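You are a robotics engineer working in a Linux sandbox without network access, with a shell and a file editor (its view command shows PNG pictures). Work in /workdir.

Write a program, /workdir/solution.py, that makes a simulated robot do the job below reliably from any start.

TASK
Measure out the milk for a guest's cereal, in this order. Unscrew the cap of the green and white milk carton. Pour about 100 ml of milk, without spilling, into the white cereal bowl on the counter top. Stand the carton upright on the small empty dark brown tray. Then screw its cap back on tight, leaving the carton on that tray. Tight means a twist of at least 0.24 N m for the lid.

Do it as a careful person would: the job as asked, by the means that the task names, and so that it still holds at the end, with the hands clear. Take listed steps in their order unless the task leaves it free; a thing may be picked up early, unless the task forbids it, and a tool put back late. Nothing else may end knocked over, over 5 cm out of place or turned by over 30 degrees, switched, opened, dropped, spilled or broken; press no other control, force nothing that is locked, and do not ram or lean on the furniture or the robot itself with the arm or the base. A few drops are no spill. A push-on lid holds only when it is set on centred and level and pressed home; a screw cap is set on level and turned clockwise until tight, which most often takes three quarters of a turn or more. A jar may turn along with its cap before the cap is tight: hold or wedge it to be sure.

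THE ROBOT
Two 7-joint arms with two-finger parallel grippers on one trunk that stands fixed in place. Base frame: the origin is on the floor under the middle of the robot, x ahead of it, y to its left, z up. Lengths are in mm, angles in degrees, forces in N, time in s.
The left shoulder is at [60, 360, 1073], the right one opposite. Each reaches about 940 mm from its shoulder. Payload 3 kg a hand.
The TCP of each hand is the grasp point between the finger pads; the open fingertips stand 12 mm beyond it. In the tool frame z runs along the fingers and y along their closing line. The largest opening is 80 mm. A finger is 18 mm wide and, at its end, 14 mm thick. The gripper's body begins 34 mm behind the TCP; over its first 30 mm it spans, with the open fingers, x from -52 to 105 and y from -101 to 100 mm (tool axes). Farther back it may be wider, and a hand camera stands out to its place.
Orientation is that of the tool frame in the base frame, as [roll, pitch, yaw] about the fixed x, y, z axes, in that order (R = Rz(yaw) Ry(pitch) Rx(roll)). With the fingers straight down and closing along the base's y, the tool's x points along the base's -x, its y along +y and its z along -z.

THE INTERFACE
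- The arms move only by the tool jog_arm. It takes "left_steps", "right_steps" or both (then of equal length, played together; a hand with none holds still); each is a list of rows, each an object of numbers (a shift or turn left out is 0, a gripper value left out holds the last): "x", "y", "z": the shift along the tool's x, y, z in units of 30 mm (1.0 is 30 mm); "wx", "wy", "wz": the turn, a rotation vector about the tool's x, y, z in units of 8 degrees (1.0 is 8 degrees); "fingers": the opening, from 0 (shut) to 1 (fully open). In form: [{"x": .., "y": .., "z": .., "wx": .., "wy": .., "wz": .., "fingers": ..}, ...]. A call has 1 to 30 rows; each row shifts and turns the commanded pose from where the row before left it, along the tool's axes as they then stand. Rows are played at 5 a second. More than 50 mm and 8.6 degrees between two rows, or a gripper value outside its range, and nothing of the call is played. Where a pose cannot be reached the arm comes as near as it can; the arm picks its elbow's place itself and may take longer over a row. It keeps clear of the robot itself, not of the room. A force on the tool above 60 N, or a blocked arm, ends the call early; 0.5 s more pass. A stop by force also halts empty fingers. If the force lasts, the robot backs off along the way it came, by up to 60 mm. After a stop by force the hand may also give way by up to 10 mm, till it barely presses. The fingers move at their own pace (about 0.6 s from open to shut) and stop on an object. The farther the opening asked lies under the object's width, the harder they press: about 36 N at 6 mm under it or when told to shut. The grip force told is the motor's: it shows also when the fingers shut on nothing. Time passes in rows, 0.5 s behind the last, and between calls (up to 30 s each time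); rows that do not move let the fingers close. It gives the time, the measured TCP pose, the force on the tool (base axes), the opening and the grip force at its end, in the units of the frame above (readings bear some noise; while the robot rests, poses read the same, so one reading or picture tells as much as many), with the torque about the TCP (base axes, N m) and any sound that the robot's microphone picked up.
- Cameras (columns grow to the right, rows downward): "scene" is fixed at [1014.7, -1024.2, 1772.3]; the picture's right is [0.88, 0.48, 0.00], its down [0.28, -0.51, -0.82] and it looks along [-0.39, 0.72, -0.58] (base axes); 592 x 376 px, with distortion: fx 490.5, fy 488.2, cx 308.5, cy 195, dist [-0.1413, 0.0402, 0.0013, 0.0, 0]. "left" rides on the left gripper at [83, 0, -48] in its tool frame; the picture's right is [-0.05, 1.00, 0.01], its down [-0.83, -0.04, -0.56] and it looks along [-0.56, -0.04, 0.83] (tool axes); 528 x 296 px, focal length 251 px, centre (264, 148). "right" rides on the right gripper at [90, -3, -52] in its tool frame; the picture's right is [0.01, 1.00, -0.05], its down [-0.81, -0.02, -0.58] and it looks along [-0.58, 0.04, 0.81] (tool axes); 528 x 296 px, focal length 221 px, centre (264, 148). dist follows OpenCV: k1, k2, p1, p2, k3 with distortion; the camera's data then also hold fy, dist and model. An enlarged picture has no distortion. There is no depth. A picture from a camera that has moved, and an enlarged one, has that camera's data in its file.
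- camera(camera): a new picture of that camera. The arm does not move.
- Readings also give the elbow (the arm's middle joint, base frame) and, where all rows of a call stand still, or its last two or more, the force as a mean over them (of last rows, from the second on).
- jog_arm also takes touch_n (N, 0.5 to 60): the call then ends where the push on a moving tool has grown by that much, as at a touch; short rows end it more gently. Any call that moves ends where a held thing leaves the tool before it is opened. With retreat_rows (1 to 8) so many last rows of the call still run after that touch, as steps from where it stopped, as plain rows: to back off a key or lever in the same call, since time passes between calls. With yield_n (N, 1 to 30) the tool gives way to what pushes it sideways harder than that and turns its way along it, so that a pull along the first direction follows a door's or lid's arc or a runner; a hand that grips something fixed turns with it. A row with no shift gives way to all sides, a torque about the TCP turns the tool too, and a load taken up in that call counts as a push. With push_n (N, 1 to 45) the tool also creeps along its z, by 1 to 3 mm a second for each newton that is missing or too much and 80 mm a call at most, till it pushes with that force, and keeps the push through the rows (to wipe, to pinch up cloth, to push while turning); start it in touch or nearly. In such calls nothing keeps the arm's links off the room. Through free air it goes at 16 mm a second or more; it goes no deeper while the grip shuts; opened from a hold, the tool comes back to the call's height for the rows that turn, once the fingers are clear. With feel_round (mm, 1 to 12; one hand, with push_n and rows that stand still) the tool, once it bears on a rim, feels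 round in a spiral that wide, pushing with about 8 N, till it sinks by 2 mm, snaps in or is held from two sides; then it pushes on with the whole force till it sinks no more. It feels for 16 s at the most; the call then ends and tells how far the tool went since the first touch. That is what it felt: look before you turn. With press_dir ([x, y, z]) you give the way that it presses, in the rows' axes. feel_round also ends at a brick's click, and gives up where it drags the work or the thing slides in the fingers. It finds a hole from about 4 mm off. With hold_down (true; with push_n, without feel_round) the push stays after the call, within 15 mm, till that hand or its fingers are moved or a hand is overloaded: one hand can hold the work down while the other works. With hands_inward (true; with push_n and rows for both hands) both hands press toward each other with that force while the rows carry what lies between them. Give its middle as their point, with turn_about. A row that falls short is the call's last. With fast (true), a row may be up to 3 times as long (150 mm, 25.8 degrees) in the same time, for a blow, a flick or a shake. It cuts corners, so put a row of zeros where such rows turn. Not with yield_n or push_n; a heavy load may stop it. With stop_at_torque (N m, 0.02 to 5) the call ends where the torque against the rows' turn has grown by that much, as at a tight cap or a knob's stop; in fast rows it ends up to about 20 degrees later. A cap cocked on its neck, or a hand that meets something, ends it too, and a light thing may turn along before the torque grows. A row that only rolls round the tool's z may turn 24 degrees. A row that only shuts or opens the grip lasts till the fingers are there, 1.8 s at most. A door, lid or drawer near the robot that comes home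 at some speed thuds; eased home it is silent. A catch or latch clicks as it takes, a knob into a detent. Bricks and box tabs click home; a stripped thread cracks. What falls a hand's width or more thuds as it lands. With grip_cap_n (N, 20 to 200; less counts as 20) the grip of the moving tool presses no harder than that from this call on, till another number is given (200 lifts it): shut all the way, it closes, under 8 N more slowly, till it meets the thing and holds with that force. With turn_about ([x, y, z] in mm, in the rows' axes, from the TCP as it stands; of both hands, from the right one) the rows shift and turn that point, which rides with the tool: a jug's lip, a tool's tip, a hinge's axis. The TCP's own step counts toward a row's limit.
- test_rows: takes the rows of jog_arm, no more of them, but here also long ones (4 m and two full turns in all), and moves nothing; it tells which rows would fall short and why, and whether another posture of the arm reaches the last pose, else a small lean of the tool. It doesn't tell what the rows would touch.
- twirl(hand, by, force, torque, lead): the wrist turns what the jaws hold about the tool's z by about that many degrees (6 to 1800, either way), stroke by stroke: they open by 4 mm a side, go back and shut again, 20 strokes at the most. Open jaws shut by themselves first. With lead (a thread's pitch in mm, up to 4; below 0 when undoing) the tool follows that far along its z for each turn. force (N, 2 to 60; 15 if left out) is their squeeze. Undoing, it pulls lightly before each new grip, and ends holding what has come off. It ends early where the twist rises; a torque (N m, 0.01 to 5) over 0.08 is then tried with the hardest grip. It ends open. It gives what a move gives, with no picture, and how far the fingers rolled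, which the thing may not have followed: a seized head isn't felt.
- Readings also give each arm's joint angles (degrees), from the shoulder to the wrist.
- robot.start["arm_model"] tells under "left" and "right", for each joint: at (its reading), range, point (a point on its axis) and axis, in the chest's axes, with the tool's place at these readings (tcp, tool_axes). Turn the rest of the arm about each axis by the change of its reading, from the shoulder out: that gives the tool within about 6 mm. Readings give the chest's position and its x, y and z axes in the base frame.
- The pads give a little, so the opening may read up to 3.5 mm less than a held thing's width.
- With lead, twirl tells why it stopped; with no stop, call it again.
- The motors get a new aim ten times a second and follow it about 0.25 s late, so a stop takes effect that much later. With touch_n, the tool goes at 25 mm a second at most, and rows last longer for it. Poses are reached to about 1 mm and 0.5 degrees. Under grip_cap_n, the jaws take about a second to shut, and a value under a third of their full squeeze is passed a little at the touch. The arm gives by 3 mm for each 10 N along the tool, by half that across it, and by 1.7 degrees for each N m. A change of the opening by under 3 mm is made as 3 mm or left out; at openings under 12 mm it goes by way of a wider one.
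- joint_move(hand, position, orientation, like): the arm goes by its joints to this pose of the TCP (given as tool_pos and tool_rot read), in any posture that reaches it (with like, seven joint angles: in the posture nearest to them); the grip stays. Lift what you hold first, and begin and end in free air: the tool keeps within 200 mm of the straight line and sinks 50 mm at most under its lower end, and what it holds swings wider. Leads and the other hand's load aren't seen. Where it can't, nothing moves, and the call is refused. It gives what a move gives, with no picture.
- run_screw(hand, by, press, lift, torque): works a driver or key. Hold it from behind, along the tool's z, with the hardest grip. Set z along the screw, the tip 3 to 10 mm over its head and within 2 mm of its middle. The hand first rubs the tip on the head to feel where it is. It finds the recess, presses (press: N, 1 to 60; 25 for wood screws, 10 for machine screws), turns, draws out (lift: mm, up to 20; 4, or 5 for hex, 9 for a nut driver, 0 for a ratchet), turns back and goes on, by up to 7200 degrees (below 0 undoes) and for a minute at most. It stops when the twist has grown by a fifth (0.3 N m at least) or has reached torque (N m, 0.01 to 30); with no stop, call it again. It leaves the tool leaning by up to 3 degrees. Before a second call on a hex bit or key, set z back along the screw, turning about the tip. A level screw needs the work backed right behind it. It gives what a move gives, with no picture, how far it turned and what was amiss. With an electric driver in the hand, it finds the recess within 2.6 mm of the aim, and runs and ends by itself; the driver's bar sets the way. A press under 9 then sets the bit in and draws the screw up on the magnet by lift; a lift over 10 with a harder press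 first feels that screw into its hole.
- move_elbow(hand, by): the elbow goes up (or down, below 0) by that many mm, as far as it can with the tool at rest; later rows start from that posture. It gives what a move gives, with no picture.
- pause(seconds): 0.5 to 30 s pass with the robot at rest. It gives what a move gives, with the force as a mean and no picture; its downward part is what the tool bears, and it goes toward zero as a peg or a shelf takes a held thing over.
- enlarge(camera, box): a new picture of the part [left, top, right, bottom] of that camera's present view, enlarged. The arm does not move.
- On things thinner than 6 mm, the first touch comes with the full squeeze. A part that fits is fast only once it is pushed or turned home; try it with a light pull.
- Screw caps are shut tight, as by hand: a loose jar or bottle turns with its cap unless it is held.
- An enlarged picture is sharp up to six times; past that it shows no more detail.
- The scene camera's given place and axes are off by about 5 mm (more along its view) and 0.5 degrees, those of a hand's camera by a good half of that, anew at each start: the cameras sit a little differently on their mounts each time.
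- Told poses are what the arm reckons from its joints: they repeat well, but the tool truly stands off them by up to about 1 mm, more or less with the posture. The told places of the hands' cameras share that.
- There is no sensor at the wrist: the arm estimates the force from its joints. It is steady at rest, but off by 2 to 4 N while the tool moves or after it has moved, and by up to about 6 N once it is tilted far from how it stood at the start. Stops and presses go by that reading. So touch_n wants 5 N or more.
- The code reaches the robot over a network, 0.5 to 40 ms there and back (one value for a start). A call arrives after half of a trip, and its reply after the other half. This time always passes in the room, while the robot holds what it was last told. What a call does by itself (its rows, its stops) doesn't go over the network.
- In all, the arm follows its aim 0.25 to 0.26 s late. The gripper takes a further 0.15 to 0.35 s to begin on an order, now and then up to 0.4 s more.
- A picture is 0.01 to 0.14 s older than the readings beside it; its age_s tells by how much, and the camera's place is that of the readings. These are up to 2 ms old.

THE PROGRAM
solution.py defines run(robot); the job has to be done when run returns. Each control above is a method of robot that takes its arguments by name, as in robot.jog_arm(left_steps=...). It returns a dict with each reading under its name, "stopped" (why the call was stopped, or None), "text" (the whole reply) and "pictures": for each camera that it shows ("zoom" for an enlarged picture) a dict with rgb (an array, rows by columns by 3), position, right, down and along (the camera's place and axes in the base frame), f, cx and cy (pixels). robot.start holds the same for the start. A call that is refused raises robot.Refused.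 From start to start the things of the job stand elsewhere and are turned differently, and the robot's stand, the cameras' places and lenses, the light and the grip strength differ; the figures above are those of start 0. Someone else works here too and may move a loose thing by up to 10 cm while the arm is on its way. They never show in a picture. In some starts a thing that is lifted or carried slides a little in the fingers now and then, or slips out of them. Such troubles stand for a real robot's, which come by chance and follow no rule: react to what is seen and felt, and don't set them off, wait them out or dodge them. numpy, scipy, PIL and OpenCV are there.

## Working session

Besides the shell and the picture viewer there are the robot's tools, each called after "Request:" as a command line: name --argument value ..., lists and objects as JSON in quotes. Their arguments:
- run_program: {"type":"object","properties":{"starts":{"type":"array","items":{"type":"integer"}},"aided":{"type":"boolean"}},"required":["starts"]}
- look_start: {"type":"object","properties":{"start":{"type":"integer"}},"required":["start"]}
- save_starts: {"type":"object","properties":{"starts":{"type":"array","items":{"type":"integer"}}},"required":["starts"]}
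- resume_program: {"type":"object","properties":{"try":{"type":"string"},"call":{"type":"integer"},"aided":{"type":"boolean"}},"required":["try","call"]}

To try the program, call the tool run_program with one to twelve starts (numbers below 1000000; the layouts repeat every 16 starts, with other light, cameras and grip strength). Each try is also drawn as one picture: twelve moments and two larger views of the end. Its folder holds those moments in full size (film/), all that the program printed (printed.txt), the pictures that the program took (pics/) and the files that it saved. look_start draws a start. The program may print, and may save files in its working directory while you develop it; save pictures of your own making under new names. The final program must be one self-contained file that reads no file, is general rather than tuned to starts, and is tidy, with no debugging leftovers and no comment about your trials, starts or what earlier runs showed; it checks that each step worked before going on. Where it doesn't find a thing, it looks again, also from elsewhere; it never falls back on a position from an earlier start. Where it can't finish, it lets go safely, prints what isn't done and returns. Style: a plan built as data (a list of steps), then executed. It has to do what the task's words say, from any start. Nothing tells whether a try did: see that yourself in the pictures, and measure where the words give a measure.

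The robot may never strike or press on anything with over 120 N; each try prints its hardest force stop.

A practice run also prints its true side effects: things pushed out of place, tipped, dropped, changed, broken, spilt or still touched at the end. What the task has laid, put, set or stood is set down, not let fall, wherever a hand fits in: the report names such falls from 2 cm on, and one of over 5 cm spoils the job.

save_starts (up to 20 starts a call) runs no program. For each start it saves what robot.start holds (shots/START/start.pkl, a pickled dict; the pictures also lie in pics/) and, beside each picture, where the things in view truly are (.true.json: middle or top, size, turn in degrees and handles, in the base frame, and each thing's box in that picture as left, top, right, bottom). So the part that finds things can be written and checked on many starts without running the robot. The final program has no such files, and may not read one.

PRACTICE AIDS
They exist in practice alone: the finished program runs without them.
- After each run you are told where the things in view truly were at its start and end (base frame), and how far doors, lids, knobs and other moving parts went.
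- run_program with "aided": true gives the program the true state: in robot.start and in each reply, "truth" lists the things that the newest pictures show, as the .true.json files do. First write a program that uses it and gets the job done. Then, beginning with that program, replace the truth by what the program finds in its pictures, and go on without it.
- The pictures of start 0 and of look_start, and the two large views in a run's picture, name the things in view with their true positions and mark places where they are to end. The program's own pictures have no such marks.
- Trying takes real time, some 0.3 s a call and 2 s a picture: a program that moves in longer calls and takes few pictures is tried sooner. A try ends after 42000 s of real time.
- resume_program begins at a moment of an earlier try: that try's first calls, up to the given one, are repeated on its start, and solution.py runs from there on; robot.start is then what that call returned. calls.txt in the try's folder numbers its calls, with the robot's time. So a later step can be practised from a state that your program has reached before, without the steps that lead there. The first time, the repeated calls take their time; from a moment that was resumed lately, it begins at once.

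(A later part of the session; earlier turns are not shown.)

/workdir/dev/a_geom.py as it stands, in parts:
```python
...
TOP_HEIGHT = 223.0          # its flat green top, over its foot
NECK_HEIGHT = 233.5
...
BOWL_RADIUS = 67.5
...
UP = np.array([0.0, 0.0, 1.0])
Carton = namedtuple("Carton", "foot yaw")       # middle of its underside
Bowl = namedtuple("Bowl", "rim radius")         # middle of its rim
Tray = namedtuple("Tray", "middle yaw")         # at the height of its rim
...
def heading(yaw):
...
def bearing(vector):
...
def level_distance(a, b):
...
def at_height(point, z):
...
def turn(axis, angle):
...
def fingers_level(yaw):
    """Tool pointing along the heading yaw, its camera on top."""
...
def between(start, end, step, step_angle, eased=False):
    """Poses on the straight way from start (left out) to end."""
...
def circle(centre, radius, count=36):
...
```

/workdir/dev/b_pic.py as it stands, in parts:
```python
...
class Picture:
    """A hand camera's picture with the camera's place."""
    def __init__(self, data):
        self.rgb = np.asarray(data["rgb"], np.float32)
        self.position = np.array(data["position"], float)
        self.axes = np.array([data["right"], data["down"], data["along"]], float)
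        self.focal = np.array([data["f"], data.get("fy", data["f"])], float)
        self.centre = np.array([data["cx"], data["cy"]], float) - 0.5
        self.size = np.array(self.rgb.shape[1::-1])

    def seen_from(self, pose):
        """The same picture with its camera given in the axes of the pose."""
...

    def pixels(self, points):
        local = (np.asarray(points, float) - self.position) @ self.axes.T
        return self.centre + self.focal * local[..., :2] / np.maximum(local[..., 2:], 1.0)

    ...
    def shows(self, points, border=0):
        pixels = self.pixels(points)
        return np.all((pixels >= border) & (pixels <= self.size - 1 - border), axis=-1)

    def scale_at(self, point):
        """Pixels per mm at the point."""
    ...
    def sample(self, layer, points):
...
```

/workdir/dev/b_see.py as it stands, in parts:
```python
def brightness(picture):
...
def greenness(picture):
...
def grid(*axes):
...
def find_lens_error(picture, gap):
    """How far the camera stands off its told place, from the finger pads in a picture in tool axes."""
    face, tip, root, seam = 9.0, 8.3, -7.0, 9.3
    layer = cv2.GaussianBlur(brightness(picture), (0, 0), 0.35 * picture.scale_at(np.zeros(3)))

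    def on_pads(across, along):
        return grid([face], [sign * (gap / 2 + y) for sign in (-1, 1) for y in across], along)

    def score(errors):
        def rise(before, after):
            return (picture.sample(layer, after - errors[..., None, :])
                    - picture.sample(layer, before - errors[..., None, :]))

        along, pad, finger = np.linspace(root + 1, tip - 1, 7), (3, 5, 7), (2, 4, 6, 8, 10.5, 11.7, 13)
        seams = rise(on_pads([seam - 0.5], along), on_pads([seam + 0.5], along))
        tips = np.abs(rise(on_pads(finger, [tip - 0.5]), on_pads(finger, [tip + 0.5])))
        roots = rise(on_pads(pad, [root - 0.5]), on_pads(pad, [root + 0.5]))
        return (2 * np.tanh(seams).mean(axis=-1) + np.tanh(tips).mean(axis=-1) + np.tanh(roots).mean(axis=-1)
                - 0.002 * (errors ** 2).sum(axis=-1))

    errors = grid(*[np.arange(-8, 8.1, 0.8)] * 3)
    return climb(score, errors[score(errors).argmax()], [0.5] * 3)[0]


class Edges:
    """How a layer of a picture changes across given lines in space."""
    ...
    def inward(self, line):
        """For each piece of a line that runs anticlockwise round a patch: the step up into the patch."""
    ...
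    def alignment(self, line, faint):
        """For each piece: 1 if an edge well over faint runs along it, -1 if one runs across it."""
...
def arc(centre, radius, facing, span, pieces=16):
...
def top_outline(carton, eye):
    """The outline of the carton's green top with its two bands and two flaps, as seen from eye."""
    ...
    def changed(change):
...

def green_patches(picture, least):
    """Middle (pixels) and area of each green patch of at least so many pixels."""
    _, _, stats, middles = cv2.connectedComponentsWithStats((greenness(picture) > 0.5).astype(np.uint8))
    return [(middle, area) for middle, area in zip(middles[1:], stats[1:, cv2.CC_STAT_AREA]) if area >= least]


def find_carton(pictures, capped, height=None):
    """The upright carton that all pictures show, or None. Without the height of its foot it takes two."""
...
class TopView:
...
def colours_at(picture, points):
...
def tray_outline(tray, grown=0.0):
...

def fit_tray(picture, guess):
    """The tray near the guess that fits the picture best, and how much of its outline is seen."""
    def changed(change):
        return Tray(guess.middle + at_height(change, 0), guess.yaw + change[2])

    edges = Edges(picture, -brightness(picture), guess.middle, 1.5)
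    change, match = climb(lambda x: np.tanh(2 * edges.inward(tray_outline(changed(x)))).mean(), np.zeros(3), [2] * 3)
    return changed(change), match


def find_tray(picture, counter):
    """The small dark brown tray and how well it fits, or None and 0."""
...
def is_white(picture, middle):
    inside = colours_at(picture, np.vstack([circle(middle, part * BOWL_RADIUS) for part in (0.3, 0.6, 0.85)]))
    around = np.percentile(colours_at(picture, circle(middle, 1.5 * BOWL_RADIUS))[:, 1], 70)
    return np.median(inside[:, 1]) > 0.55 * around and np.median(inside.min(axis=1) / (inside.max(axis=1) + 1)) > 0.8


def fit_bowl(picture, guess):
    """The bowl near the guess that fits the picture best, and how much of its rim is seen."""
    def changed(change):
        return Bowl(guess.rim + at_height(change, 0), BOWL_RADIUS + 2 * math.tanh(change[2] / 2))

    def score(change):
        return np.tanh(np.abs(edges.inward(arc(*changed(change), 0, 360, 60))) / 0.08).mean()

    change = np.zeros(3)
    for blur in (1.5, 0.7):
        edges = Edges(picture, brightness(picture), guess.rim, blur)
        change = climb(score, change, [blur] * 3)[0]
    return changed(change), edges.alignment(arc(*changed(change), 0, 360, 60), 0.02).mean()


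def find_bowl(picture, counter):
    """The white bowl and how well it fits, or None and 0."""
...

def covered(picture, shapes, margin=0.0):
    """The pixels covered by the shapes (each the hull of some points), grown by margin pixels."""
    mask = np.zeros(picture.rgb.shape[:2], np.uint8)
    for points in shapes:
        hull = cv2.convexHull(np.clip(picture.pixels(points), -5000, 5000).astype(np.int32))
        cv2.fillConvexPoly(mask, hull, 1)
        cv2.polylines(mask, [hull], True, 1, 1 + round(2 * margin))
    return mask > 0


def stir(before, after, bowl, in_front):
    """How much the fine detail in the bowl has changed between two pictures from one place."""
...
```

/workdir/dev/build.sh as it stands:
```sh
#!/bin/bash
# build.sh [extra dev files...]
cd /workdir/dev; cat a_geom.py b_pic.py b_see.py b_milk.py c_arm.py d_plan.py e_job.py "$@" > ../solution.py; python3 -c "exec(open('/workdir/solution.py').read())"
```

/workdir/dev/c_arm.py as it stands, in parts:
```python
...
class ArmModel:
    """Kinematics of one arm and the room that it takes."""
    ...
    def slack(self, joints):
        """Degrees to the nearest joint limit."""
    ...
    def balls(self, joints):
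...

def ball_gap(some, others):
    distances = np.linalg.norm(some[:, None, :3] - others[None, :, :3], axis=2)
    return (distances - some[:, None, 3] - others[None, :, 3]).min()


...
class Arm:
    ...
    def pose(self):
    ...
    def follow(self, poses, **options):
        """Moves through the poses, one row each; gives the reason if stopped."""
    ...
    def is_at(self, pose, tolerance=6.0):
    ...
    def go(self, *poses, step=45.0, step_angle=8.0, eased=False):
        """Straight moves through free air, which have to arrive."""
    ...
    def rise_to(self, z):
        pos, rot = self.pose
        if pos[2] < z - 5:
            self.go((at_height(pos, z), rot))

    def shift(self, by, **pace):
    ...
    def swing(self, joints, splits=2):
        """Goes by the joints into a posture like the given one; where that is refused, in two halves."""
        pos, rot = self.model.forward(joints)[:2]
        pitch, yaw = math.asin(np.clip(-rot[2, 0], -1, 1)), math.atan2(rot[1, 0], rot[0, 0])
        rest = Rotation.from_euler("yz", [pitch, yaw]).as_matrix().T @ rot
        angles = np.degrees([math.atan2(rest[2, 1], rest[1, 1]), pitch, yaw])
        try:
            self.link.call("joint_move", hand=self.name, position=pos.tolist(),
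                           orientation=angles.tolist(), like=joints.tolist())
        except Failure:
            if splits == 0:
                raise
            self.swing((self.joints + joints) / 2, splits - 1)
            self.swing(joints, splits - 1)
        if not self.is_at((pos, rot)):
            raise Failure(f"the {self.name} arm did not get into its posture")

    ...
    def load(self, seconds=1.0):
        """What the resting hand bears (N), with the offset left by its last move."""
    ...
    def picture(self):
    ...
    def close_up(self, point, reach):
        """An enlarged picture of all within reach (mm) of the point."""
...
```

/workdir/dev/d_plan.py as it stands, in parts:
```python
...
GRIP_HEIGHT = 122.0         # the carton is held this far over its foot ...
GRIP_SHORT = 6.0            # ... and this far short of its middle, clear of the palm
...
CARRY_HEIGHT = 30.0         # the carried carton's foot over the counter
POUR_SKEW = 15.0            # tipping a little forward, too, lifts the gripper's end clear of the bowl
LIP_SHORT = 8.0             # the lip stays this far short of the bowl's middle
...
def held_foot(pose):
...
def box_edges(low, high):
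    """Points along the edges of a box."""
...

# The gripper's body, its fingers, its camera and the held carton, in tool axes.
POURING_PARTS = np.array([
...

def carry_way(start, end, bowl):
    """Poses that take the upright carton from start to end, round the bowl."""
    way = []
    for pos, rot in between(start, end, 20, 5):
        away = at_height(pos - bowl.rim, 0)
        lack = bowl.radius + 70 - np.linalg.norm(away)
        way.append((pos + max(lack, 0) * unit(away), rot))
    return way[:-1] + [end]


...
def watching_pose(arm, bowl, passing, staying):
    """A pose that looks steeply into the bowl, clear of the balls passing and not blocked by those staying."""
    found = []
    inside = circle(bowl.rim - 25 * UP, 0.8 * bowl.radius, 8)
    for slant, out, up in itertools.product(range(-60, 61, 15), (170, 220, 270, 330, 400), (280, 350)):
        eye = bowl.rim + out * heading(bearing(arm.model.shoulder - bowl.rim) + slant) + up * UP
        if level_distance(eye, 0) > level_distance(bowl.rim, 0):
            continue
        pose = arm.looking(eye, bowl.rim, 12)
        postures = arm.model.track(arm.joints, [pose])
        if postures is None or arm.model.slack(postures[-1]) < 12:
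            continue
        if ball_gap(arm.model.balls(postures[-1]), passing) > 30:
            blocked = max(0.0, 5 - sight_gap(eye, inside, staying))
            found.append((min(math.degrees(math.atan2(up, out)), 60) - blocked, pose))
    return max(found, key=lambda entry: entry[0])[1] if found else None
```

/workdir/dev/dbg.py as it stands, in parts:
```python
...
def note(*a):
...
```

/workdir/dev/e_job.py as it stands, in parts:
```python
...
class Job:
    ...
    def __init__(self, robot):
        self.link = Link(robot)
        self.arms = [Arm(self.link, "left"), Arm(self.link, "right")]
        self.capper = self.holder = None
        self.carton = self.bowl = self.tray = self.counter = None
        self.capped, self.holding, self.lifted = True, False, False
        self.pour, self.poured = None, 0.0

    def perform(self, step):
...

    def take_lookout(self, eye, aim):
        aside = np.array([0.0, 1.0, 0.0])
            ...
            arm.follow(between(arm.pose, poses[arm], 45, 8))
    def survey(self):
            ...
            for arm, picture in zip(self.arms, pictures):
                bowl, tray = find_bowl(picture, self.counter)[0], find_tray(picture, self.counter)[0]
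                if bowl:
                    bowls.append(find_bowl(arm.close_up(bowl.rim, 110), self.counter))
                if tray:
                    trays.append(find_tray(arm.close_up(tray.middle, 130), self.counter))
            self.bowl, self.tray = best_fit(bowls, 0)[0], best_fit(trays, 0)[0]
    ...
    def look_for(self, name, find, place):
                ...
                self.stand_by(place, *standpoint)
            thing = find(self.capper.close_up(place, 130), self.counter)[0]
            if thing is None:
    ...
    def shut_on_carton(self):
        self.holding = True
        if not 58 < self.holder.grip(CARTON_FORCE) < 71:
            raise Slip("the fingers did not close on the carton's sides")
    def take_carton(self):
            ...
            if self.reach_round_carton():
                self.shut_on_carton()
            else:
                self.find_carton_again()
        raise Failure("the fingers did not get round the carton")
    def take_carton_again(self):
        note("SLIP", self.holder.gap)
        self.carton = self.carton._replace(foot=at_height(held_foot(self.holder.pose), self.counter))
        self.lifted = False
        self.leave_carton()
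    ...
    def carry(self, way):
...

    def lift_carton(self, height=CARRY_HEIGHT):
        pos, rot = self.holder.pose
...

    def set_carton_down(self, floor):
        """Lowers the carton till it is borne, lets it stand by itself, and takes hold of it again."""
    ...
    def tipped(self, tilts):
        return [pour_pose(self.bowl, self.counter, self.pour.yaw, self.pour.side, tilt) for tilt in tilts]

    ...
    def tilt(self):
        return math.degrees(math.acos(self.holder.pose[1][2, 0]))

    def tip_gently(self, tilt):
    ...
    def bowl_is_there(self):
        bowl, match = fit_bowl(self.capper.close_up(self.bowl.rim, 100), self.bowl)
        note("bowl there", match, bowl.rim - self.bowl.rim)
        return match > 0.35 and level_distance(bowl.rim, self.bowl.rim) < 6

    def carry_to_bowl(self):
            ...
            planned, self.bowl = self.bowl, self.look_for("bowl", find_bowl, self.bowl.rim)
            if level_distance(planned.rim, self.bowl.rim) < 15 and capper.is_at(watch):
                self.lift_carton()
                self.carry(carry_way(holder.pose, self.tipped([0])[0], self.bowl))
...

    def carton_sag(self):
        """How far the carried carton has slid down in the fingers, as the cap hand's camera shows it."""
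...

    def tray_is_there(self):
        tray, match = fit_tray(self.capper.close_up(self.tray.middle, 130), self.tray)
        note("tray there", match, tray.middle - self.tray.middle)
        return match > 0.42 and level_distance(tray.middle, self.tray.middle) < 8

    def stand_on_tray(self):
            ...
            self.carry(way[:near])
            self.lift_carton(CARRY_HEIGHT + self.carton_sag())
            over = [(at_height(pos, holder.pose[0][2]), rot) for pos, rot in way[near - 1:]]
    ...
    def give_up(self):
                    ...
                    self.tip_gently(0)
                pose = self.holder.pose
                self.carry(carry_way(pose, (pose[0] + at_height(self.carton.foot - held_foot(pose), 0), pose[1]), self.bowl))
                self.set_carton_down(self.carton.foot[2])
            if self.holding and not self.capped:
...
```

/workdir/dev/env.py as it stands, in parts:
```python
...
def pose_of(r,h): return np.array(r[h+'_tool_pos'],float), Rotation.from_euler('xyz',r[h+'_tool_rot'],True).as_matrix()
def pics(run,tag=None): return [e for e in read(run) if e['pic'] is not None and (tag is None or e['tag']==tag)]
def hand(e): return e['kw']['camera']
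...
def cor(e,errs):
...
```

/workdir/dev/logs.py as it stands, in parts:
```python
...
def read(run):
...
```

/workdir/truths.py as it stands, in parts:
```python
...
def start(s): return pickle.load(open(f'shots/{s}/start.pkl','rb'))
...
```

View /workdir/pics/m.png

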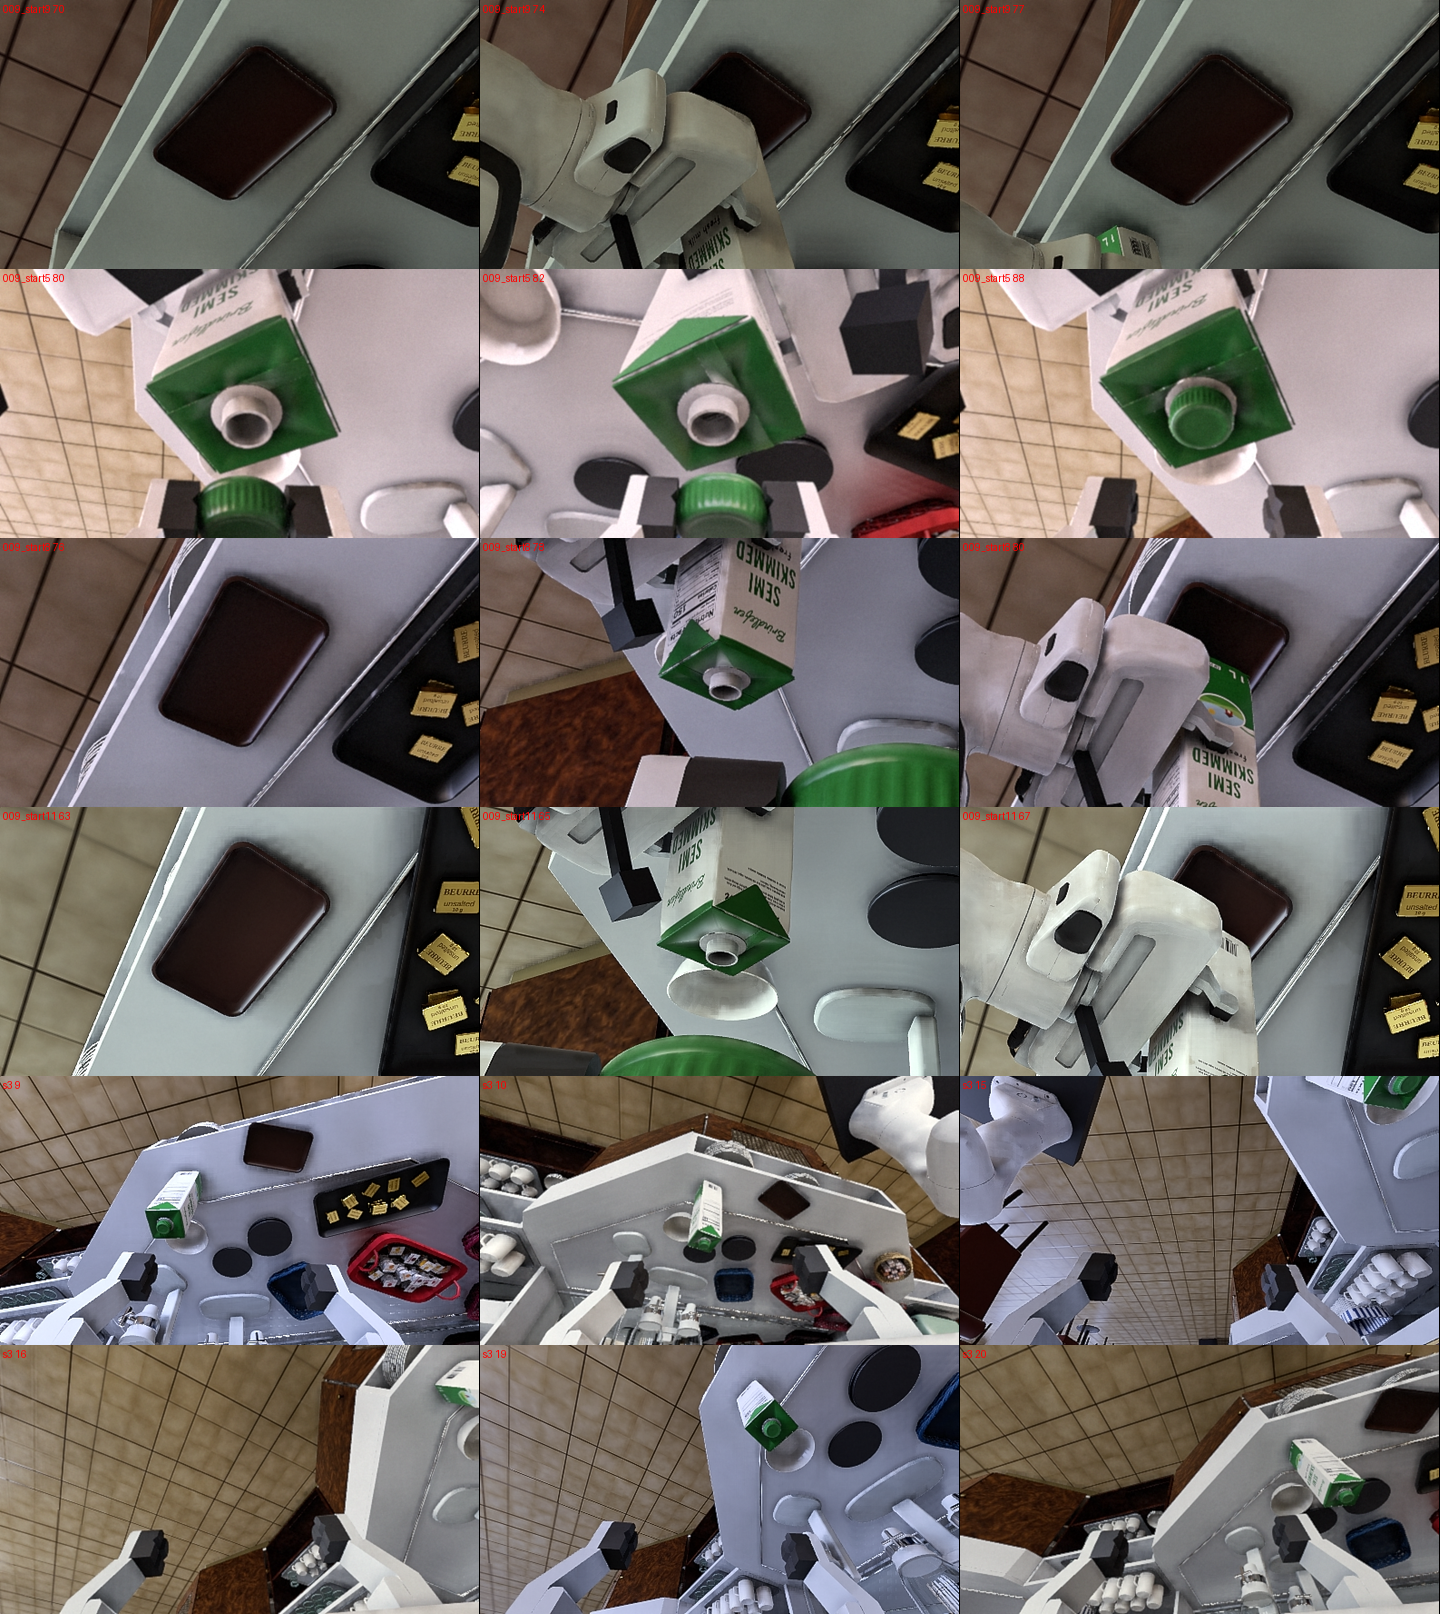

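```bash
cd /workdir/dev; python3 - <<'E'
s=open('b_pic.py').read()
s=s.replace('''        self.size = np.array(self.rgb.shape[1::-1])
''','''        self.size = np.array(self.rgb.shape[1::-1])
        self.hidden = np.zeros(self.rgb.shape[:2], np.float32)
''')
s=s.replace('''    def pixels(self, points):''','''    def behind(self, shapes):
        """The same picture without what the shapes (each the hull of some points) cover."""
        other = copy.copy(self)
        other.hidden = np.maximum(self.hidden, self.covered(shapes))
        return other

    def covered(self, shapes):
        mask = np.zeros_like(self.hidden)
        for points in shapes:
            if ((points - self.position) @ self.axes[2]).min() > 10:
                cv2.fillConvexPoly(mask, cv2.convexHull(self.pixels(points).astype(np.int32)), 1)
        return mask

    def pixels(self, points):''')
s=s.replace('''        return np.all((pixels >= border) & (pixels <= self.size - 1 - border), axis=-1)
''','''        inside = np.all((pixels >= border) & (pixels <= self.size - 1 - border), axis=-1)
        return inside & (self.sample(self.hidden, points) == 0)
''')
open('b_pic.py','w').write(s)

s=open('b_see.py').read()
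s=s.replace("errors = grid(*[np.arange(-8, 8.1, 0.8)] * 3)","errors = grid(*[np.arange(-most, most + 0.1, 0.8) for most in (8, 8, 11.2)])")
s=s.replace('''    return changed(change), match
''','''    return changed(change), match / max(picture.shows(tray_outline(changed(change))).mean(), least_seen)
''').replace('''def fit_tray(picture, guess):
    """The tray near the guess that fits the picture best, and how much of its outline is seen."""''','''def fit_tray(picture, guess, least_seen=0.7):
    """The tray near the guess that fits the picture best, and how well the part in view fits."""''')
s=s.replace('''    return changed(change), edges.alignment(arc(*changed(change), 0, 360, 60), 0.02).mean()
''','''    rim = arc(*changed(change), 0, 360, 60)
    return changed(change), edges.alignment(rim, 0.02).mean() / max(picture.shows(rim).mean(), 0.55)
''').replace("and how much of its rim is seen","and how well the part in view fits")
s=s.replace('''    inside = colours_at(picture, np.vstack([circle(middle, part * BOWL_RADIUS) for part in (0.3, 0.6, 0.85)]))
''','''    points = np.vstack([circle(middle, part * BOWL_RADIUS) for part in (0.3, 0.6, 0.85)])
    if picture.shows(points).mean() < 0.3:
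        return False
    inside = colours_at(picture, points[picture.shows(points)])
''')
a=s.index("def covered(")
s=s[:a]+'''def stir(before, after, bowl):
    """How much the fine detail in the bowl has changed between two pictures from one place."""
    scale, change = after.scale_at(bowl.rim), brightness(after) - brightness(before)
    detail = cv2.GaussianBlur(change, (0, 0), 0.8 * scale) - cv2.GaussianBlur(change, (0, 0), 2.4 * scale)
    clear = cv2.GaussianBlur(before.hidden + after.hidden, (0, 0), 4 * scale) < 0.02
    seen = clear & (after.covered([circle(bowl.rim, 0.85 * bowl.radius)]) > 0)
    return np.percentile(np.abs(detail[seen]), 90) if seen.any() else 0.0
'''
s=s.replace('''def green_patches(''','''def find_sag(picture, carton):
    """How far the carton has slid down from where it was gripped, in the gripping hand's picture."""
    edges = Edges(picture, greenness(picture), carton.foot + TOP_HEIGHT * UP, 0.8)
    sags = np.arange(-8.0, 55.0)
    outline = top_outline(carton, picture.position)
    near = outline[level_distance(outline.mean(axis=1), picture.position).argmin()]
    lines = near - sags[:, None, None] * UP
    match = edges.inward(lines).sum(axis=1) / np.maximum(picture.shows(lines).sum(axis=1), 4)
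    return sags[match.argmax()] if match.max() > 0.45 else 0.0


def green_patches(''')
open('b_see.py','w').write(s)

s=open('c_arm.py').read()
s=s.replace('''            if splits == 0:
                raise
            self.swing((self.joints + joints) / 2, splits - 1)
            self.swing(joints, splits - 1)
''','''            if splits == 0:
                self.go((pos, rot))
            else:
                self.swing((self.joints + joints) / 2, splits - 1)
                self.swing(joints, splits - 1)
''').replace('''            self.go((at_height(pos, z), rot))
''','''            self.follow(between(self.pose, (at_height(pos, z), rot), 45, 8))
''')
s=s.replace('''def ball_gap(''','''def ball_shapes(balls):
    corners = grid(*[(-1, 0, 1)] * 3)
    corners /= np.maximum(np.linalg.norm(corners, axis=1, keepdims=True), 1)
    return [ball[:3] + ball[3] * corners for ball in balls]


def ball_gap(''')
open('c_arm.py','w').write(s)

s=open('d_plan.py').read()
a=s.index("# The gripper's body, its fingers"); b=s.index("def carry_way(")
s=s[:a]+'''# The gripper's body, its fingers and its camera, in tool axes; the carton, from the middle of its foot.
HAND_PARTS = np.array([box_edges([-24, -101, -95], [24, 101, -34]), box_edges([-11, -60, -34], [11, 60, 12]),
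                       box_edges([68, -20, -75], [108, 20, -36])])
CARTON_SHAPE = box_edges([-35, -35, 0], [35, 35, TOP_HEIGHT + 3])


def laden_parts(sag):
    """The hand's parts and the carton that has slid down by sag, in tool axes."""
    return np.vstack([HAND_PARTS, [CARTON_SHAPE[:, ::-1] + [-GRIP_HEIGHT - sag, 0, GRIP_SHORT]]])


def pour_pose(bowl, counter, yaw, side, tilt, sag=0.0):
    """The hand's lowest safe pose with the carton tipped toward its left (side 1) or right (-1).

    The lip is over the bowl from 50 degrees of tilt on.
    """
    def tipped(angle):
        return turn(heading(toward + 90), angle) @ fingers_level(yaw)

    toward = yaw + side * (90 - POUR_SKEW)
    lip = bowl.rim - (LIP_SHORT + np.interp(tilt, [0, 50], [50, 0])) * heading(toward)
    pos = at_height(lip - tipped(max(tilt, 50)) @ [NECK_HEIGHT - GRIP_HEIGHT - sag, 0, GRIP_SHORT], 0)
    points = pos + np.vstack([*laden_parts(sag), laden_parts(sag + 12)[-1]]) @ tipped(tilt).T
    outside = level_distance(points, bowl.rim) - bowl.radius
    floor = np.interp(outside, [6, 22], [bowl.rim[2] + 9, counter + 14])
    carried = counter + GRIP_HEIGHT + sag + CARRY_HEIGHT - tilt
    return at_height(pos, max(carried, (floor - points[:, 2]).max())), tipped(tilt)


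'''+s[b:]
s=s.replace("arm.model.slack(postures[-1]) < 12","arm.model.slack(postures[-1]) < 15")
open('d_plan.py','w').write(s)

s=open('e_job.py').read()
s=s.replace("        self.pour, self.poured = None, 0.0\n","        self.held, self.sag = None, 0.0\n        self.pour, self.poured = None, 0.0\n")
s=s.replace('''    def take_lookout(self''','''    def in_the_way(self):
        """The shapes of the carton and the arm that holds it."""
        if not self.holding:
            return [self.carton.foot + CARTON_SHAPE @ turn(UP, self.carton.yaw).T]
        pos, rot = self.holder.pose
        return [*(pos + laden_parts(self.sag) @ rot.T), *ball_shapes(self.holder.model.balls(self.holder.joints))]

    def view(self, place, reach, arm=None):
        """A close-up, by default from the cap hand, without what the carton and its arm cover."""
        return (arm or self.capper).close_up(place, reach).behind(self.in_the_way())

    def take_lookout(self''')
s=s.replace('''                bowl, tray = find_bowl(picture, self.counter)[0], find_tray(picture, self.counter)[0]
''','''                bowl, tray = (find(picture.behind(self.in_the_way()), self.counter)[0] for find in (find_bowl, find_tray))
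''').replace("find_bowl(arm.close_up(bowl.rim, 110)","find_bowl(self.view(bowl.rim, 110, arm)").replace("find_tray(arm.close_up(tray.middle, 130)","find_tray(self.view(tray.middle, 130, arm)")
s=s.replace("find(self.capper.close_up(","find(self.view(").replace("fit_bowl(self.capper.close_up(","fit_bowl(self.view(").replace("fit_tray(self.capper.close_up(self.tray.middle, 130), self.tray)","fit_tray(self.view(self.tray.middle, 130), self.tray, 0.2)")
s=s.replace("return match > 0.42 and level","return match > 0.6 and level")
s=s.replace('''        self.holding = True
        if not 58''','''        self.holding, self.sag = True, 0.0
        self.held = Carton(np.array([GRIP_SHORT, 0, -GRIP_HEIGHT]),
                           90.0 * round((self.carton.yaw - bearing(self.holder.pose[1][:, 2])) / 90))
        if not 58''')
a=s.index("    def lift_carton("); b=s.index("    def set_carton_down(")
s=s[:a]+'''    def see_sag(self):
        pos, rot = self.holder.pose
        self.sag = find_sag(self.holder.picture().seen_from((pos, rot @ fingers_level(0).T)), self.held)
        note("sag", self.sag, self.held.yaw)

    def lift_carton(self, height=CARRY_HEIGHT):
        """Brings the carton's foot to that height over the counter, however far it has slid in the fingers."""
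        self.lifted = True
        for _ in range(3):
            self.see_sag()
            (pos, rot), z = self.holder.pose, self.counter + GRIP_HEIGHT + self.sag + height
            if pos[2] > z - 4:
                return
            self.carry(between((pos, rot), (at_height(pos, z), rot), 12, 5, True))

'''+s[b:]
s=s.replace('''        self.shut_on_carton()
        self.carton = self.carton._replace(foot=held_foot(holder.pose))
''','''        self.carton = Carton(held_foot(holder.pose), bearing(rot[:, 2]) + self.held.yaw)
        self.shut_on_carton()
''')
s=s.replace('''        self.carton = self.carton._replace(foot=at_height(held_foot(self.holder.pose), self.counter))
''','''        pose = self.holder.pose
        self.carton = Carton(at_height(held_foot(pose), self.counter), bearing(pose[1][:, 2]) + self.held.yaw)
''')
s=s.replace("self.pour.side, tilt) for tilt in tilts]","self.pour.side, tilt, self.sag) for tilt in tilts]").replace("math.acos(self.holder.pose[1][2, 0])","math.acos(min(self.holder.pose[1][2, 0], 1))")
s=s.replace('''            if level_distance(planned.rim, self.bowl.rim) < 15 and capper.is_at(watch):
''','''            if level_distance(planned.rim, self.bowl.rim) < 15:
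                capper.go(watch)
''').replace('''        return match > 0.35 and level_distance(bowl.rim, self.bowl.rim) < 6
''','''        if match < 0.4 or level_distance(bowl.rim, self.bowl.rim) > 8:
            return False
        self.bowl = bowl
        return True
''')
a=s.index("    def carton_sag("); b=s.index("    def tray_is_there(")
s=s[:a]+s[b:]
s=s.replace("self.lift_carton(CARRY_HEIGHT + self.carton_sag())","self.lift_carton(CARRY_HEIGHT + 8)")
open('e_job.py','w').write(s)
E
cat > x_dry.py <<'E'
def experiment(self):
    self.see_sag(); self.tip_gently(35); before=self.view(self.bowl.rim,80)
    for t in (42,48):
        self.see_sag(); self.carry(self.tipped([t])); pic=self.view(self.bowl.rim,80)
        note('stir',t,100*stir(before,pic,self.bowl)); before=pic
    self.poured=100
E
./build.sh dbg.py x_dry.py; cat > /tmp/a.py <<'E'
exec(open('/workdir/dev/env.py').read())
P=pics('009_start3')
errs={hand(e):find_lens_error(Picture(e['pic']).seen_from(pose_of(e['r'],hand(e))),80) for e in P[:2]}; print(errs)
C=[cor(e,errs) for e in P if e['control']=='camera']
c=find_carton(C[2:4],True); print(c)
for p in C:
    print(find_bowl(p.behind([c.foot+CARTON_SHAPE@turn(UP,c.yaw).T]),c.foot[2]))
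for s in (9,8,11,5):
    r=f'009_start{s}'; S=pickle.load(open(f'runs/{r}/state_pour_milk.pkl','rb')); m=ArmModel(truths.start(s),'right')
    for e in pics(r,'pour_milk')[:3]+pics(r,'stand_on_tray')[:6]:
        pos,rot=pose_of(e['r'],'right'); p=cor(e,S['lens']).behind([*(pos+laden_parts(0)@rot.T),*ball_shapes(m.balls(np.array(e['r']['right_joint angles'])))])
        if e['tag']=='pour_milk': b,mt=find_bowl(p,S['counter']); print(s,e['n'],b and b.rim,round(mt,2),p.shows(circle(*S['bowl'])).mean().round(2))
        else: t,mt=fit_tray(p,Tray(*S['tray']),.2); print(s,e['n'],t.middle,round(mt,2),p.shows(tray_outline(t)).mean().round(2))
b=Bowl(np.array([700,0,56.]),67.5)
for sag in (0,10,20,30,40): print(sag,[round(pour_pose(b,0,-45,1,t,sag)[0][2]+(111.5-sag)*math.cos(math.radians(t))-10*math.sin(math.radians(t))) for t in (50,60,70,75,80,85,90,95)])
E
python3 /tmp/a.py
```

```text
{'left': array([ 1.4,  0.7, -4.5]), 'right': array([-0.9,  0.1, -7.2])}
Carton(foot=array([609.4, 212.5, 884.2]), yaw=np.float64(25.694237914315675))
(Bowl(rim=array([764.3, 266.7, 940.2]), radius=68.5226944124259), np.float64(0.6126552101268805))
(None, 0.0)
(Bowl(rim=array([768.6, 268.6, 940.2]), radius=65.70688303907325), np.float64(0.5903989366626275))
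(Bowl(rim=array([767.1, 266.5, 940.2]), radius=66.45392784552084), np.float64(0.6147997372979721))
(None, 0.0)
(None, 0.0)
(Bowl(rim=array([764.5, 267.2, 940.2]), radius=67.5052725288839), np.float64(0.7534967632250394))
(None, 0.0)
9 42 [ 777.5 -277.   936.5] 0.78 1.0
9 45 [ 776.6 -277.7  936.5] 0.69 1.0
9 47 [ 777.3 -277.8  936.5] 0.78 0.92
9 70 [632.4  78.3 892.5] 0.85 1.0
9 72 [632.6  70.2 892.5] 0.0 0.0
9 74 [630.5  78.4 892.5] 0.65 0.55
9 77 [631.9  78.3 892.5] 0.84 1.0
9 79 [632.6  70.2 892.5] 0.0 0.0
9 81 [626.8  76.  892.5] 0.08 0.55
8 36 [ 697.4 -228.4  935. ] 0.59 0.86
8 37 None 0.0 0.86
8 40 [ 694.7 -214.4  935. ] 0.63 0.5
8 76 [603.9 237.9 891. ] 0.87 1.0
8 78 [605.7 234.9 891. ] 0.0 0.0
8 80 [606.7 235.6 891. ] 0.83 0.41
8 83 [605.8 235.6 891. ] 0.87 1.0
8 85 [605.7 234.9 891. ] 0.0 0.0
8 87 [606.6 235.7 891. ] 0.8 0.43
11 35 [ 757.6 -359.3  933. ] 0.64 1.0
11 38 [ 757.6 -360.1  933. ] 0.59 1.0
11 40 [ 758.  -360.3  933. ] 0.66 0.92
11 63 [570.7 247.7 889. ] 0.87 1.0
11 65 [572.  246.2 889. ] 0.0 0.0
11 67 [571.2 250.  889. ] 0.8 0.41
11 70 [571.2 246.6 889. ] 0.89 1.0
11 72 [572.  246.2 889. ] 0.0 0.0
11 74 [571.5 249.8 889. ] 0.85 0.41
5 36 [ 682.1 -276.3  924.8] 0.76 0.75
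5 37 [ 683.1 -276.4  924.8] 0.56 0.75
5 39 [ 683.8 -275.3  924.8] 0.75 0.56
5 80 [569.3 197.9 880.8] 0.0 0.0
5 82 [578.5 175.8 880.8] 0.05 0.05
5 88 [569.3 197.9 880.8] 0.0 0.0
5 90 [603.2 148.5 880.8] 0.04 0.02
0 [198, 168, 134, 125, 115, 104, 99, 99]
10 [198, 174, 144, 123, 113, 104, 99, 99]
20 [198, 174, 151, 136, 116, 104, 99, 99]
30 [198, 174, 159, 146, 128, 121, 99, 99]
40 [198, 173, 159, 154, 143, 125, 116, 109]
```

```bash
cd /workdir
cd dev; ./build.sh dbg.py x_dry.py; python3 t_plan.py | grep -c "\[\]"
```

```text
0
```

Request:
run_program --starts '[3,9,10,4,12,14]'

```text
start 3: the program ran to its end; ended at 171 s after 86 calls; force stops 0; side effects: the hand isn't clear of open milk; picture: runs/010_start3/film.png
truly, at the start (base frame, mm): milk carton middle [610.0, 212.0, 1002.0], turned -154.0 degrees; cereal bowl middle [765.0, 263.0, 915.0], turned 108.0 degrees; bill tray middle [418.0, 393.0, 891.0], turned 105.0 degrees; lid middle [610.0, 212.0, 1116.0], turned -154.0 degrees; hopper lid middle [675.0, 512.0, 911.0], turned -95.0 degrees; butter portion middle [457.0, 661.0, 908.0], turned -112.0 degrees; hopper lid middle [675.0, 512.0, 895.0], turned -95.0 degrees; butter portion middle [524.0, 656.0, 897.0], turned 53.0 degrees; butter portion middle [457.0, 661.0, 897.0], turned -35.0 degrees
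truly, at the end (base frame, mm): milk carton middle [420.0, 395.0, 1006.0], turned -164.0 degrees; cereal bowl middle [765.0, 263.0, 915.0], turned 108.0 degrees; bill tray middle [418.0, 393.0, 891.0], turned 105.0 degrees; lid middle [420.0, 395.0, 1120.0], turned -66.0 degrees; breakfast plate middle [547.0, 229.0, 829.0], turned 48.0 degrees; butter portion middle [457.0, 661.0, 908.0], turned -112.0 degrees; butter portion middle [457.0, 661.0, 897.0], turned -35.0 degrees; hopper lid middle [675.0, 512.0, 911.0], turned -95.0 degrees; butter portion middle [524.0, 656.0, 897.0], turned 53.0 degrees; hopper lid middle [675.0, 512.0, 895.0], turned -95.0 degrees; butter portion middle [402.0, 700.0, 897.0], turned -176.0 degrees; butter portion middle [486.0, 710.0, 897.0], turned -81.0 degrees; butter tray middle [423.0, 733.0, 901.0], turned -47.0 degrees; butter portion middle [438.0, 747.0, 919.0], turned -55.0 degrees; butter portion middle [438.0, 747.0, 908.0], turned -56.0 degrees; butter portion middle [438.0, 747.0, 897.0], turned 138.0 degrees
truly, parts that move: single dispenser knob turns from 0 (shut) to 360 (open) degrees: -0 at the start, -0 to -0 on the way, -0 at the end; right dispenser knob turns from 0 (shut) to 360 (open) degrees: 0 at the start, 0 to 0 on the way, 0 at the end; left dispenser knob turns from 0 (shut) to 360 (open) degrees: 0 at the start, 0 to 0 on the way, 0 at the end
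Could not take the hands away: the right hand did not arrive (out of reach).
Not done: take the hands away

start 9: the program ran to its end; ended at 213 s after 119 calls; force stops 0; side effects: none; picture: runs/010_start9/film.png
truly, at the start (base frame, mm): milk carton middle [727.0, -88.0, 994.0], turned -93.0 degrees; cereal bowl middle [780.0, -283.0, 906.0], turned -119.0 degrees; bill tray middle [636.0, 68.0, 883.0], turned -101.0 degrees; lid middle [721.0, -88.0, 1109.0], turned -93.0 degrees; butter portion middle [823.0, 193.0, 900.0], turned -156.0 degrees; butter portion middle [811.0, 258.0, 888.0], turned 140.0 degrees; butter portion middle [823.0, 193.0, 888.0], turned -79.0 degrees
truly, at the end (base frame, mm): milk carton middle [632.0, 79.0, 997.0], turned -101.0 degrees; cereal bowl middle [780.0, -283.0, 906.0], turned -119.0 degrees; bill tray middle [636.0, 68.0, 883.0], turned -101.0 degrees; lid middle [632.0, 79.0, 1112.0], turned 6.0 degrees; butter portion middle [823.0, 193.0, 900.0], turned -156.0 degrees; butter portion middle [823.0, 193.0, 888.0], turned -79.0 degrees; butter portion middle [811.0, 258.0, 888.0], turned 140.0 degrees; breakfast plate middle [707.0, 129.0, 745.0], turned 127.0 degrees; breakfast plate middle [707.0, 130.0, 736.0], turned -166.0 degrees; butter portion middle [867.0, 142.0, 888.0], turned 9.0 degrees; butter portion middle [814.0, 318.0, 888.0], turned -3.0 degrees; butter tray middle [849.0, 267.0, 893.0], turned -91.0 degrees; butter portion middle [878.0, 207.0, 888.0], turned -124.0 degrees; butter portion middle [869.0, 267.0, 912.0], turned -99.0 degrees; butter portion middle [869.0, 267.0, 900.0], turned -100.0 degrees; butter portion middle [869.0, 267.0, 888.0], turned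 94.0 degrees
truly, parts that move: single dispenser knob turns from 0 (shut) to 360 (open) degrees: -0 at the start, -0 to -0 on the way, -0 at the end
Done.

start 10: the program ran to its end; ended at 167 s after 85 calls; force stops 0; side effects: none; picture: runs/010_start10/film.png
truly, at the start (base frame, mm): milk carton middle [522.0, -121.0, 1006.0], turned -96.0 degrees; cereal bowl middle [773.0, -134.0, 919.0], turned -70.0 degrees; bill tray middle [537.0, 229.0, 896.0], turned -86.0 degrees; lid middle [522.0, -121.0, 1121.0], turned -96.0 degrees; butter portion middle [732.0, 292.0, 913.0], turned -132.0 degrees
truly, at the end (base frame, mm): milk carton middle [541.0, 233.0, 1010.0], turned -86.0 degrees; cereal bowl middle [773.0, -134.0, 919.0], turned -70.0 degrees; bill tray middle [537.0, 229.0, 896.0], turned -86.0 degrees; lid middle [541.0, 233.0, 1125.0], turned 25.0 degrees; breakfast plate middle [554.0, 232.0, 775.0], turned 14.0 degrees; butter portion middle [694.0, 346.0, 902.0], turned 164.0 degrees; breakfast plate middle [554.0, 232.0, 766.0], turned -134.0 degrees; butter portion middle [732.0, 292.0, 913.0], turned -132.0 degrees; butter portion middle [673.0, 403.0, 902.0], turned 21.0 degrees; breakfast plate middle [555.0, 232.0, 758.0], turned -159.0 degrees; butter portion middle [732.0, 292.0, 902.0], turned -55.0 degrees; breakfast plate middle [554.0, 232.0, 749.0], turned -92.0 degrees; butter tray middle [725.0, 371.0, 906.0], turned -67.0 degrees; butter portion middle [650.0, 469.0, 902.0], turned 146.0 degrees; butter portion middle [744.0, 379.0, 925.0], turned -75.0 degrees; butter portion middle [744.0, 379.0, 913.0], turned -76.0 degrees
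truly, parts that move: left dispenser knob turns from 0 (shut) to 360 (open) degrees: 0 at the start, 0 to 0 on the way, 0 at the end; single dispenser knob turns from 0 (shut) to 360 (open) degrees: -0 at the start, -0 to -0 on the way, -0 at the end; right dispenser knob turns from 0 (shut) to 360 (open) degrees: 0 at the start, 0 to 0 on the way, 0 at the end
Done.

start 4: the program ran to its end; ended at 164 s after 85 calls; force stops 0; side effects: none; picture: runs/010_start4/film.png
truly, at the start (base frame, mm): milk carton middle [569.0, -93.0, 989.0], turned -26.0 degrees; cereal bowl middle [613.0, -272.0, 900.0], turned -101.0 degrees; bill tray middle [607.0, 57.0, 880.0], turned -170.0 degrees; lid middle [569.0, -93.0, 1104.0], turned -26.0 degrees
truly, at the end (base frame, mm): milk carton middle [607.0, 58.0, 995.0], turned 10.0 degrees; cereal bowl middle [613.0, -272.0, 900.0], turned -101.0 degrees; bill tray middle [607.0, 57.0, 880.0], turned -170.0 degrees; lid middle [606.0, 58.0, 1109.0], turned 79.0 degrees; breakfast plate middle [550.0, -101.0, 817.0], turned -17.0 degrees; breakfast plate middle [551.0, -101.0, 808.0], turned -170.0 degrees; breakfast plate middle [551.0, -101.0, 800.0], turned -94.0 degrees; breakfast plate middle [551.0, -101.0, 791.0], turned 11.0 degrees; breakfast plate middle [550.0, -101.0, 783.0], turned -151.0 degrees; breakfast plate middle [551.0, -101.0, 775.0], turned -124.0 degrees; breakfast plate middle [551.0, -101.0, 766.0], turned 52.0 degrees; breakfast plate middle [551.0, -101.0, 758.0], turned -54.0 degrees; breakfast plate middle [551.0, -102.0, 749.0], turned 33.0 degrees; breakfast plate middle [579.0, 196.0, 758.0], turned -17.0 degrees; breakfast plate middle [551.0, -102.0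, 741.0], turned -170.0 degrees; breakfast plate middle [579.0, 196.0, 749.0], turned -166.0 degrees
truly, parts that move: single dispenser knob turns from 0 (shut) to 360 (open) degrees: -0 at the start, -0 to -0 on the way, -0 at the end
Done.

start 12: the program ran to its end; ended at 167 s after 84 calls; force stops 0; side effects: none; picture: runs/010_start12/film.png
truly, at the start (base frame, mm): milk carton middle [551.0, -54.0, 998.0], turned -144.0 degrees; cereal bowl middle [712.0, -358.0, 911.0], turned 174.0 degrees; bill tray middle [597.0, 207.0, 887.0], turned 87.0 degrees; lid middle [551.0, -54.0, 1112.0], turned -144.0 degrees
truly, at the end (base frame, mm): milk carton middle [603.0, 208.0, 1002.0], turned -96.0 degrees; cereal bowl middle [712.0, -358.0, 911.0], turned 174.0 degrees; bill tray middle [596.0, 207.0, 887.0], turned 87.0 degrees; lid middle [603.0, 208.0, 1116.0], turned -37.0 degrees; butter portion middle [771.0, 275.0, 893.0], turned 146.0 degrees; breakfast plate middle [607.0, 152.0, 767.0], turned -4.0 degrees; butter portion middle [790.0, 212.0, 905.0], turned -150.0 degrees; butter portion middle [790.0, 212.0, 893.0], turned -73.0 degrees; butter portion middle [768.0, 335.0, 893.0], turned 3.0 degrees; breakfast plate middle [608.0, 152.0, 741.0], turned -111.0 degrees; butter tray middle [808.0, 289.0, 897.0], turned -85.0 degrees; butter portion middle [828.0, 290.0, 916.0], turned -93.0 degrees; butter portion middle [828.0, 290.0, 905.0], turned -94.0 degrees; butter portion middle [767.0, 405.0, 893.0], turned 128.0 degrees; butter portion middle [828.0, 290.0, 893.0], turned 100.0 degrees; butter portion middle [839.0, 166.0, 893.0], turned 15.0 degrees
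truly, parts that move: single dispenser knob turns from 0 (shut) to 360 (open) degrees: -0 at the start, -0 to -0 on the way, -0 at the end
Done.

start 14: the program ran to its end; ended at 167 s after 84 calls; force stops 0; side effects: none; picture: runs/010_start14/film.png
truly, at the start (base frame, mm): milk carton middle [586.0, -74.0, 999.0], turned 22.0 degrees; cereal bowl middle [679.0, -300.0, 912.0], turned -163.0 degrees; bill tray middle [591.0, 99.0, 889.0], turned -100.0 degrees; lid middle [586.0, -74.0, 1114.0], turned 22.0 degrees
truly, at the end (base frame, mm): milk carton middle [599.0, 100.0, 1003.0], turned 80.0 degrees; cereal bowl middle [679.0, -300.0, 912.0], turned -163.0 degrees; bill tray middle [591.0, 99.0, 889.0], turned -100.0 degrees; lid middle [599.0, 100.0, 1118.0], turned 125.0 degrees; butter portion middle [758.0, 164.0, 906.0], turned -169.0 degrees; butter portion middle [758.0, 164.0, 894.0], turned -92.0 degrees; butter portion middle [760.0, 230.0, 894.0], turned 128.0 degrees; butter portion middle [790.0, 105.0, 894.0], turned -4.0 degrees; butter portion middle [815.0, 165.0, 894.0], turned -137.0 degrees; butter tray middle [800.0, 231.0, 899.0], turned -103.0 degrees; butter portion middle [819.0, 226.0, 917.0], turned -112.0 degrees; butter portion middle [777.0, 288.0, 894.0], turned -16.0 degrees; butter portion middle [819.0, 226.0, 906.0], turned -113.0 degrees; butter portion middle [819.0, 226.0, 894.0], turned 81.0 degrees; butter portion middle [839.0, 288.0, 906.0], turned -157.0 degrees; butter portion middle [839.0, 288.0, 894.0], turned 80.0 degrees
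truly, parts that move: single dispenser knob turns from 0 (shut) to 360 (open) degrees: -0 at the start, -0 to -0 on the way, -0 at the end
Done.
```

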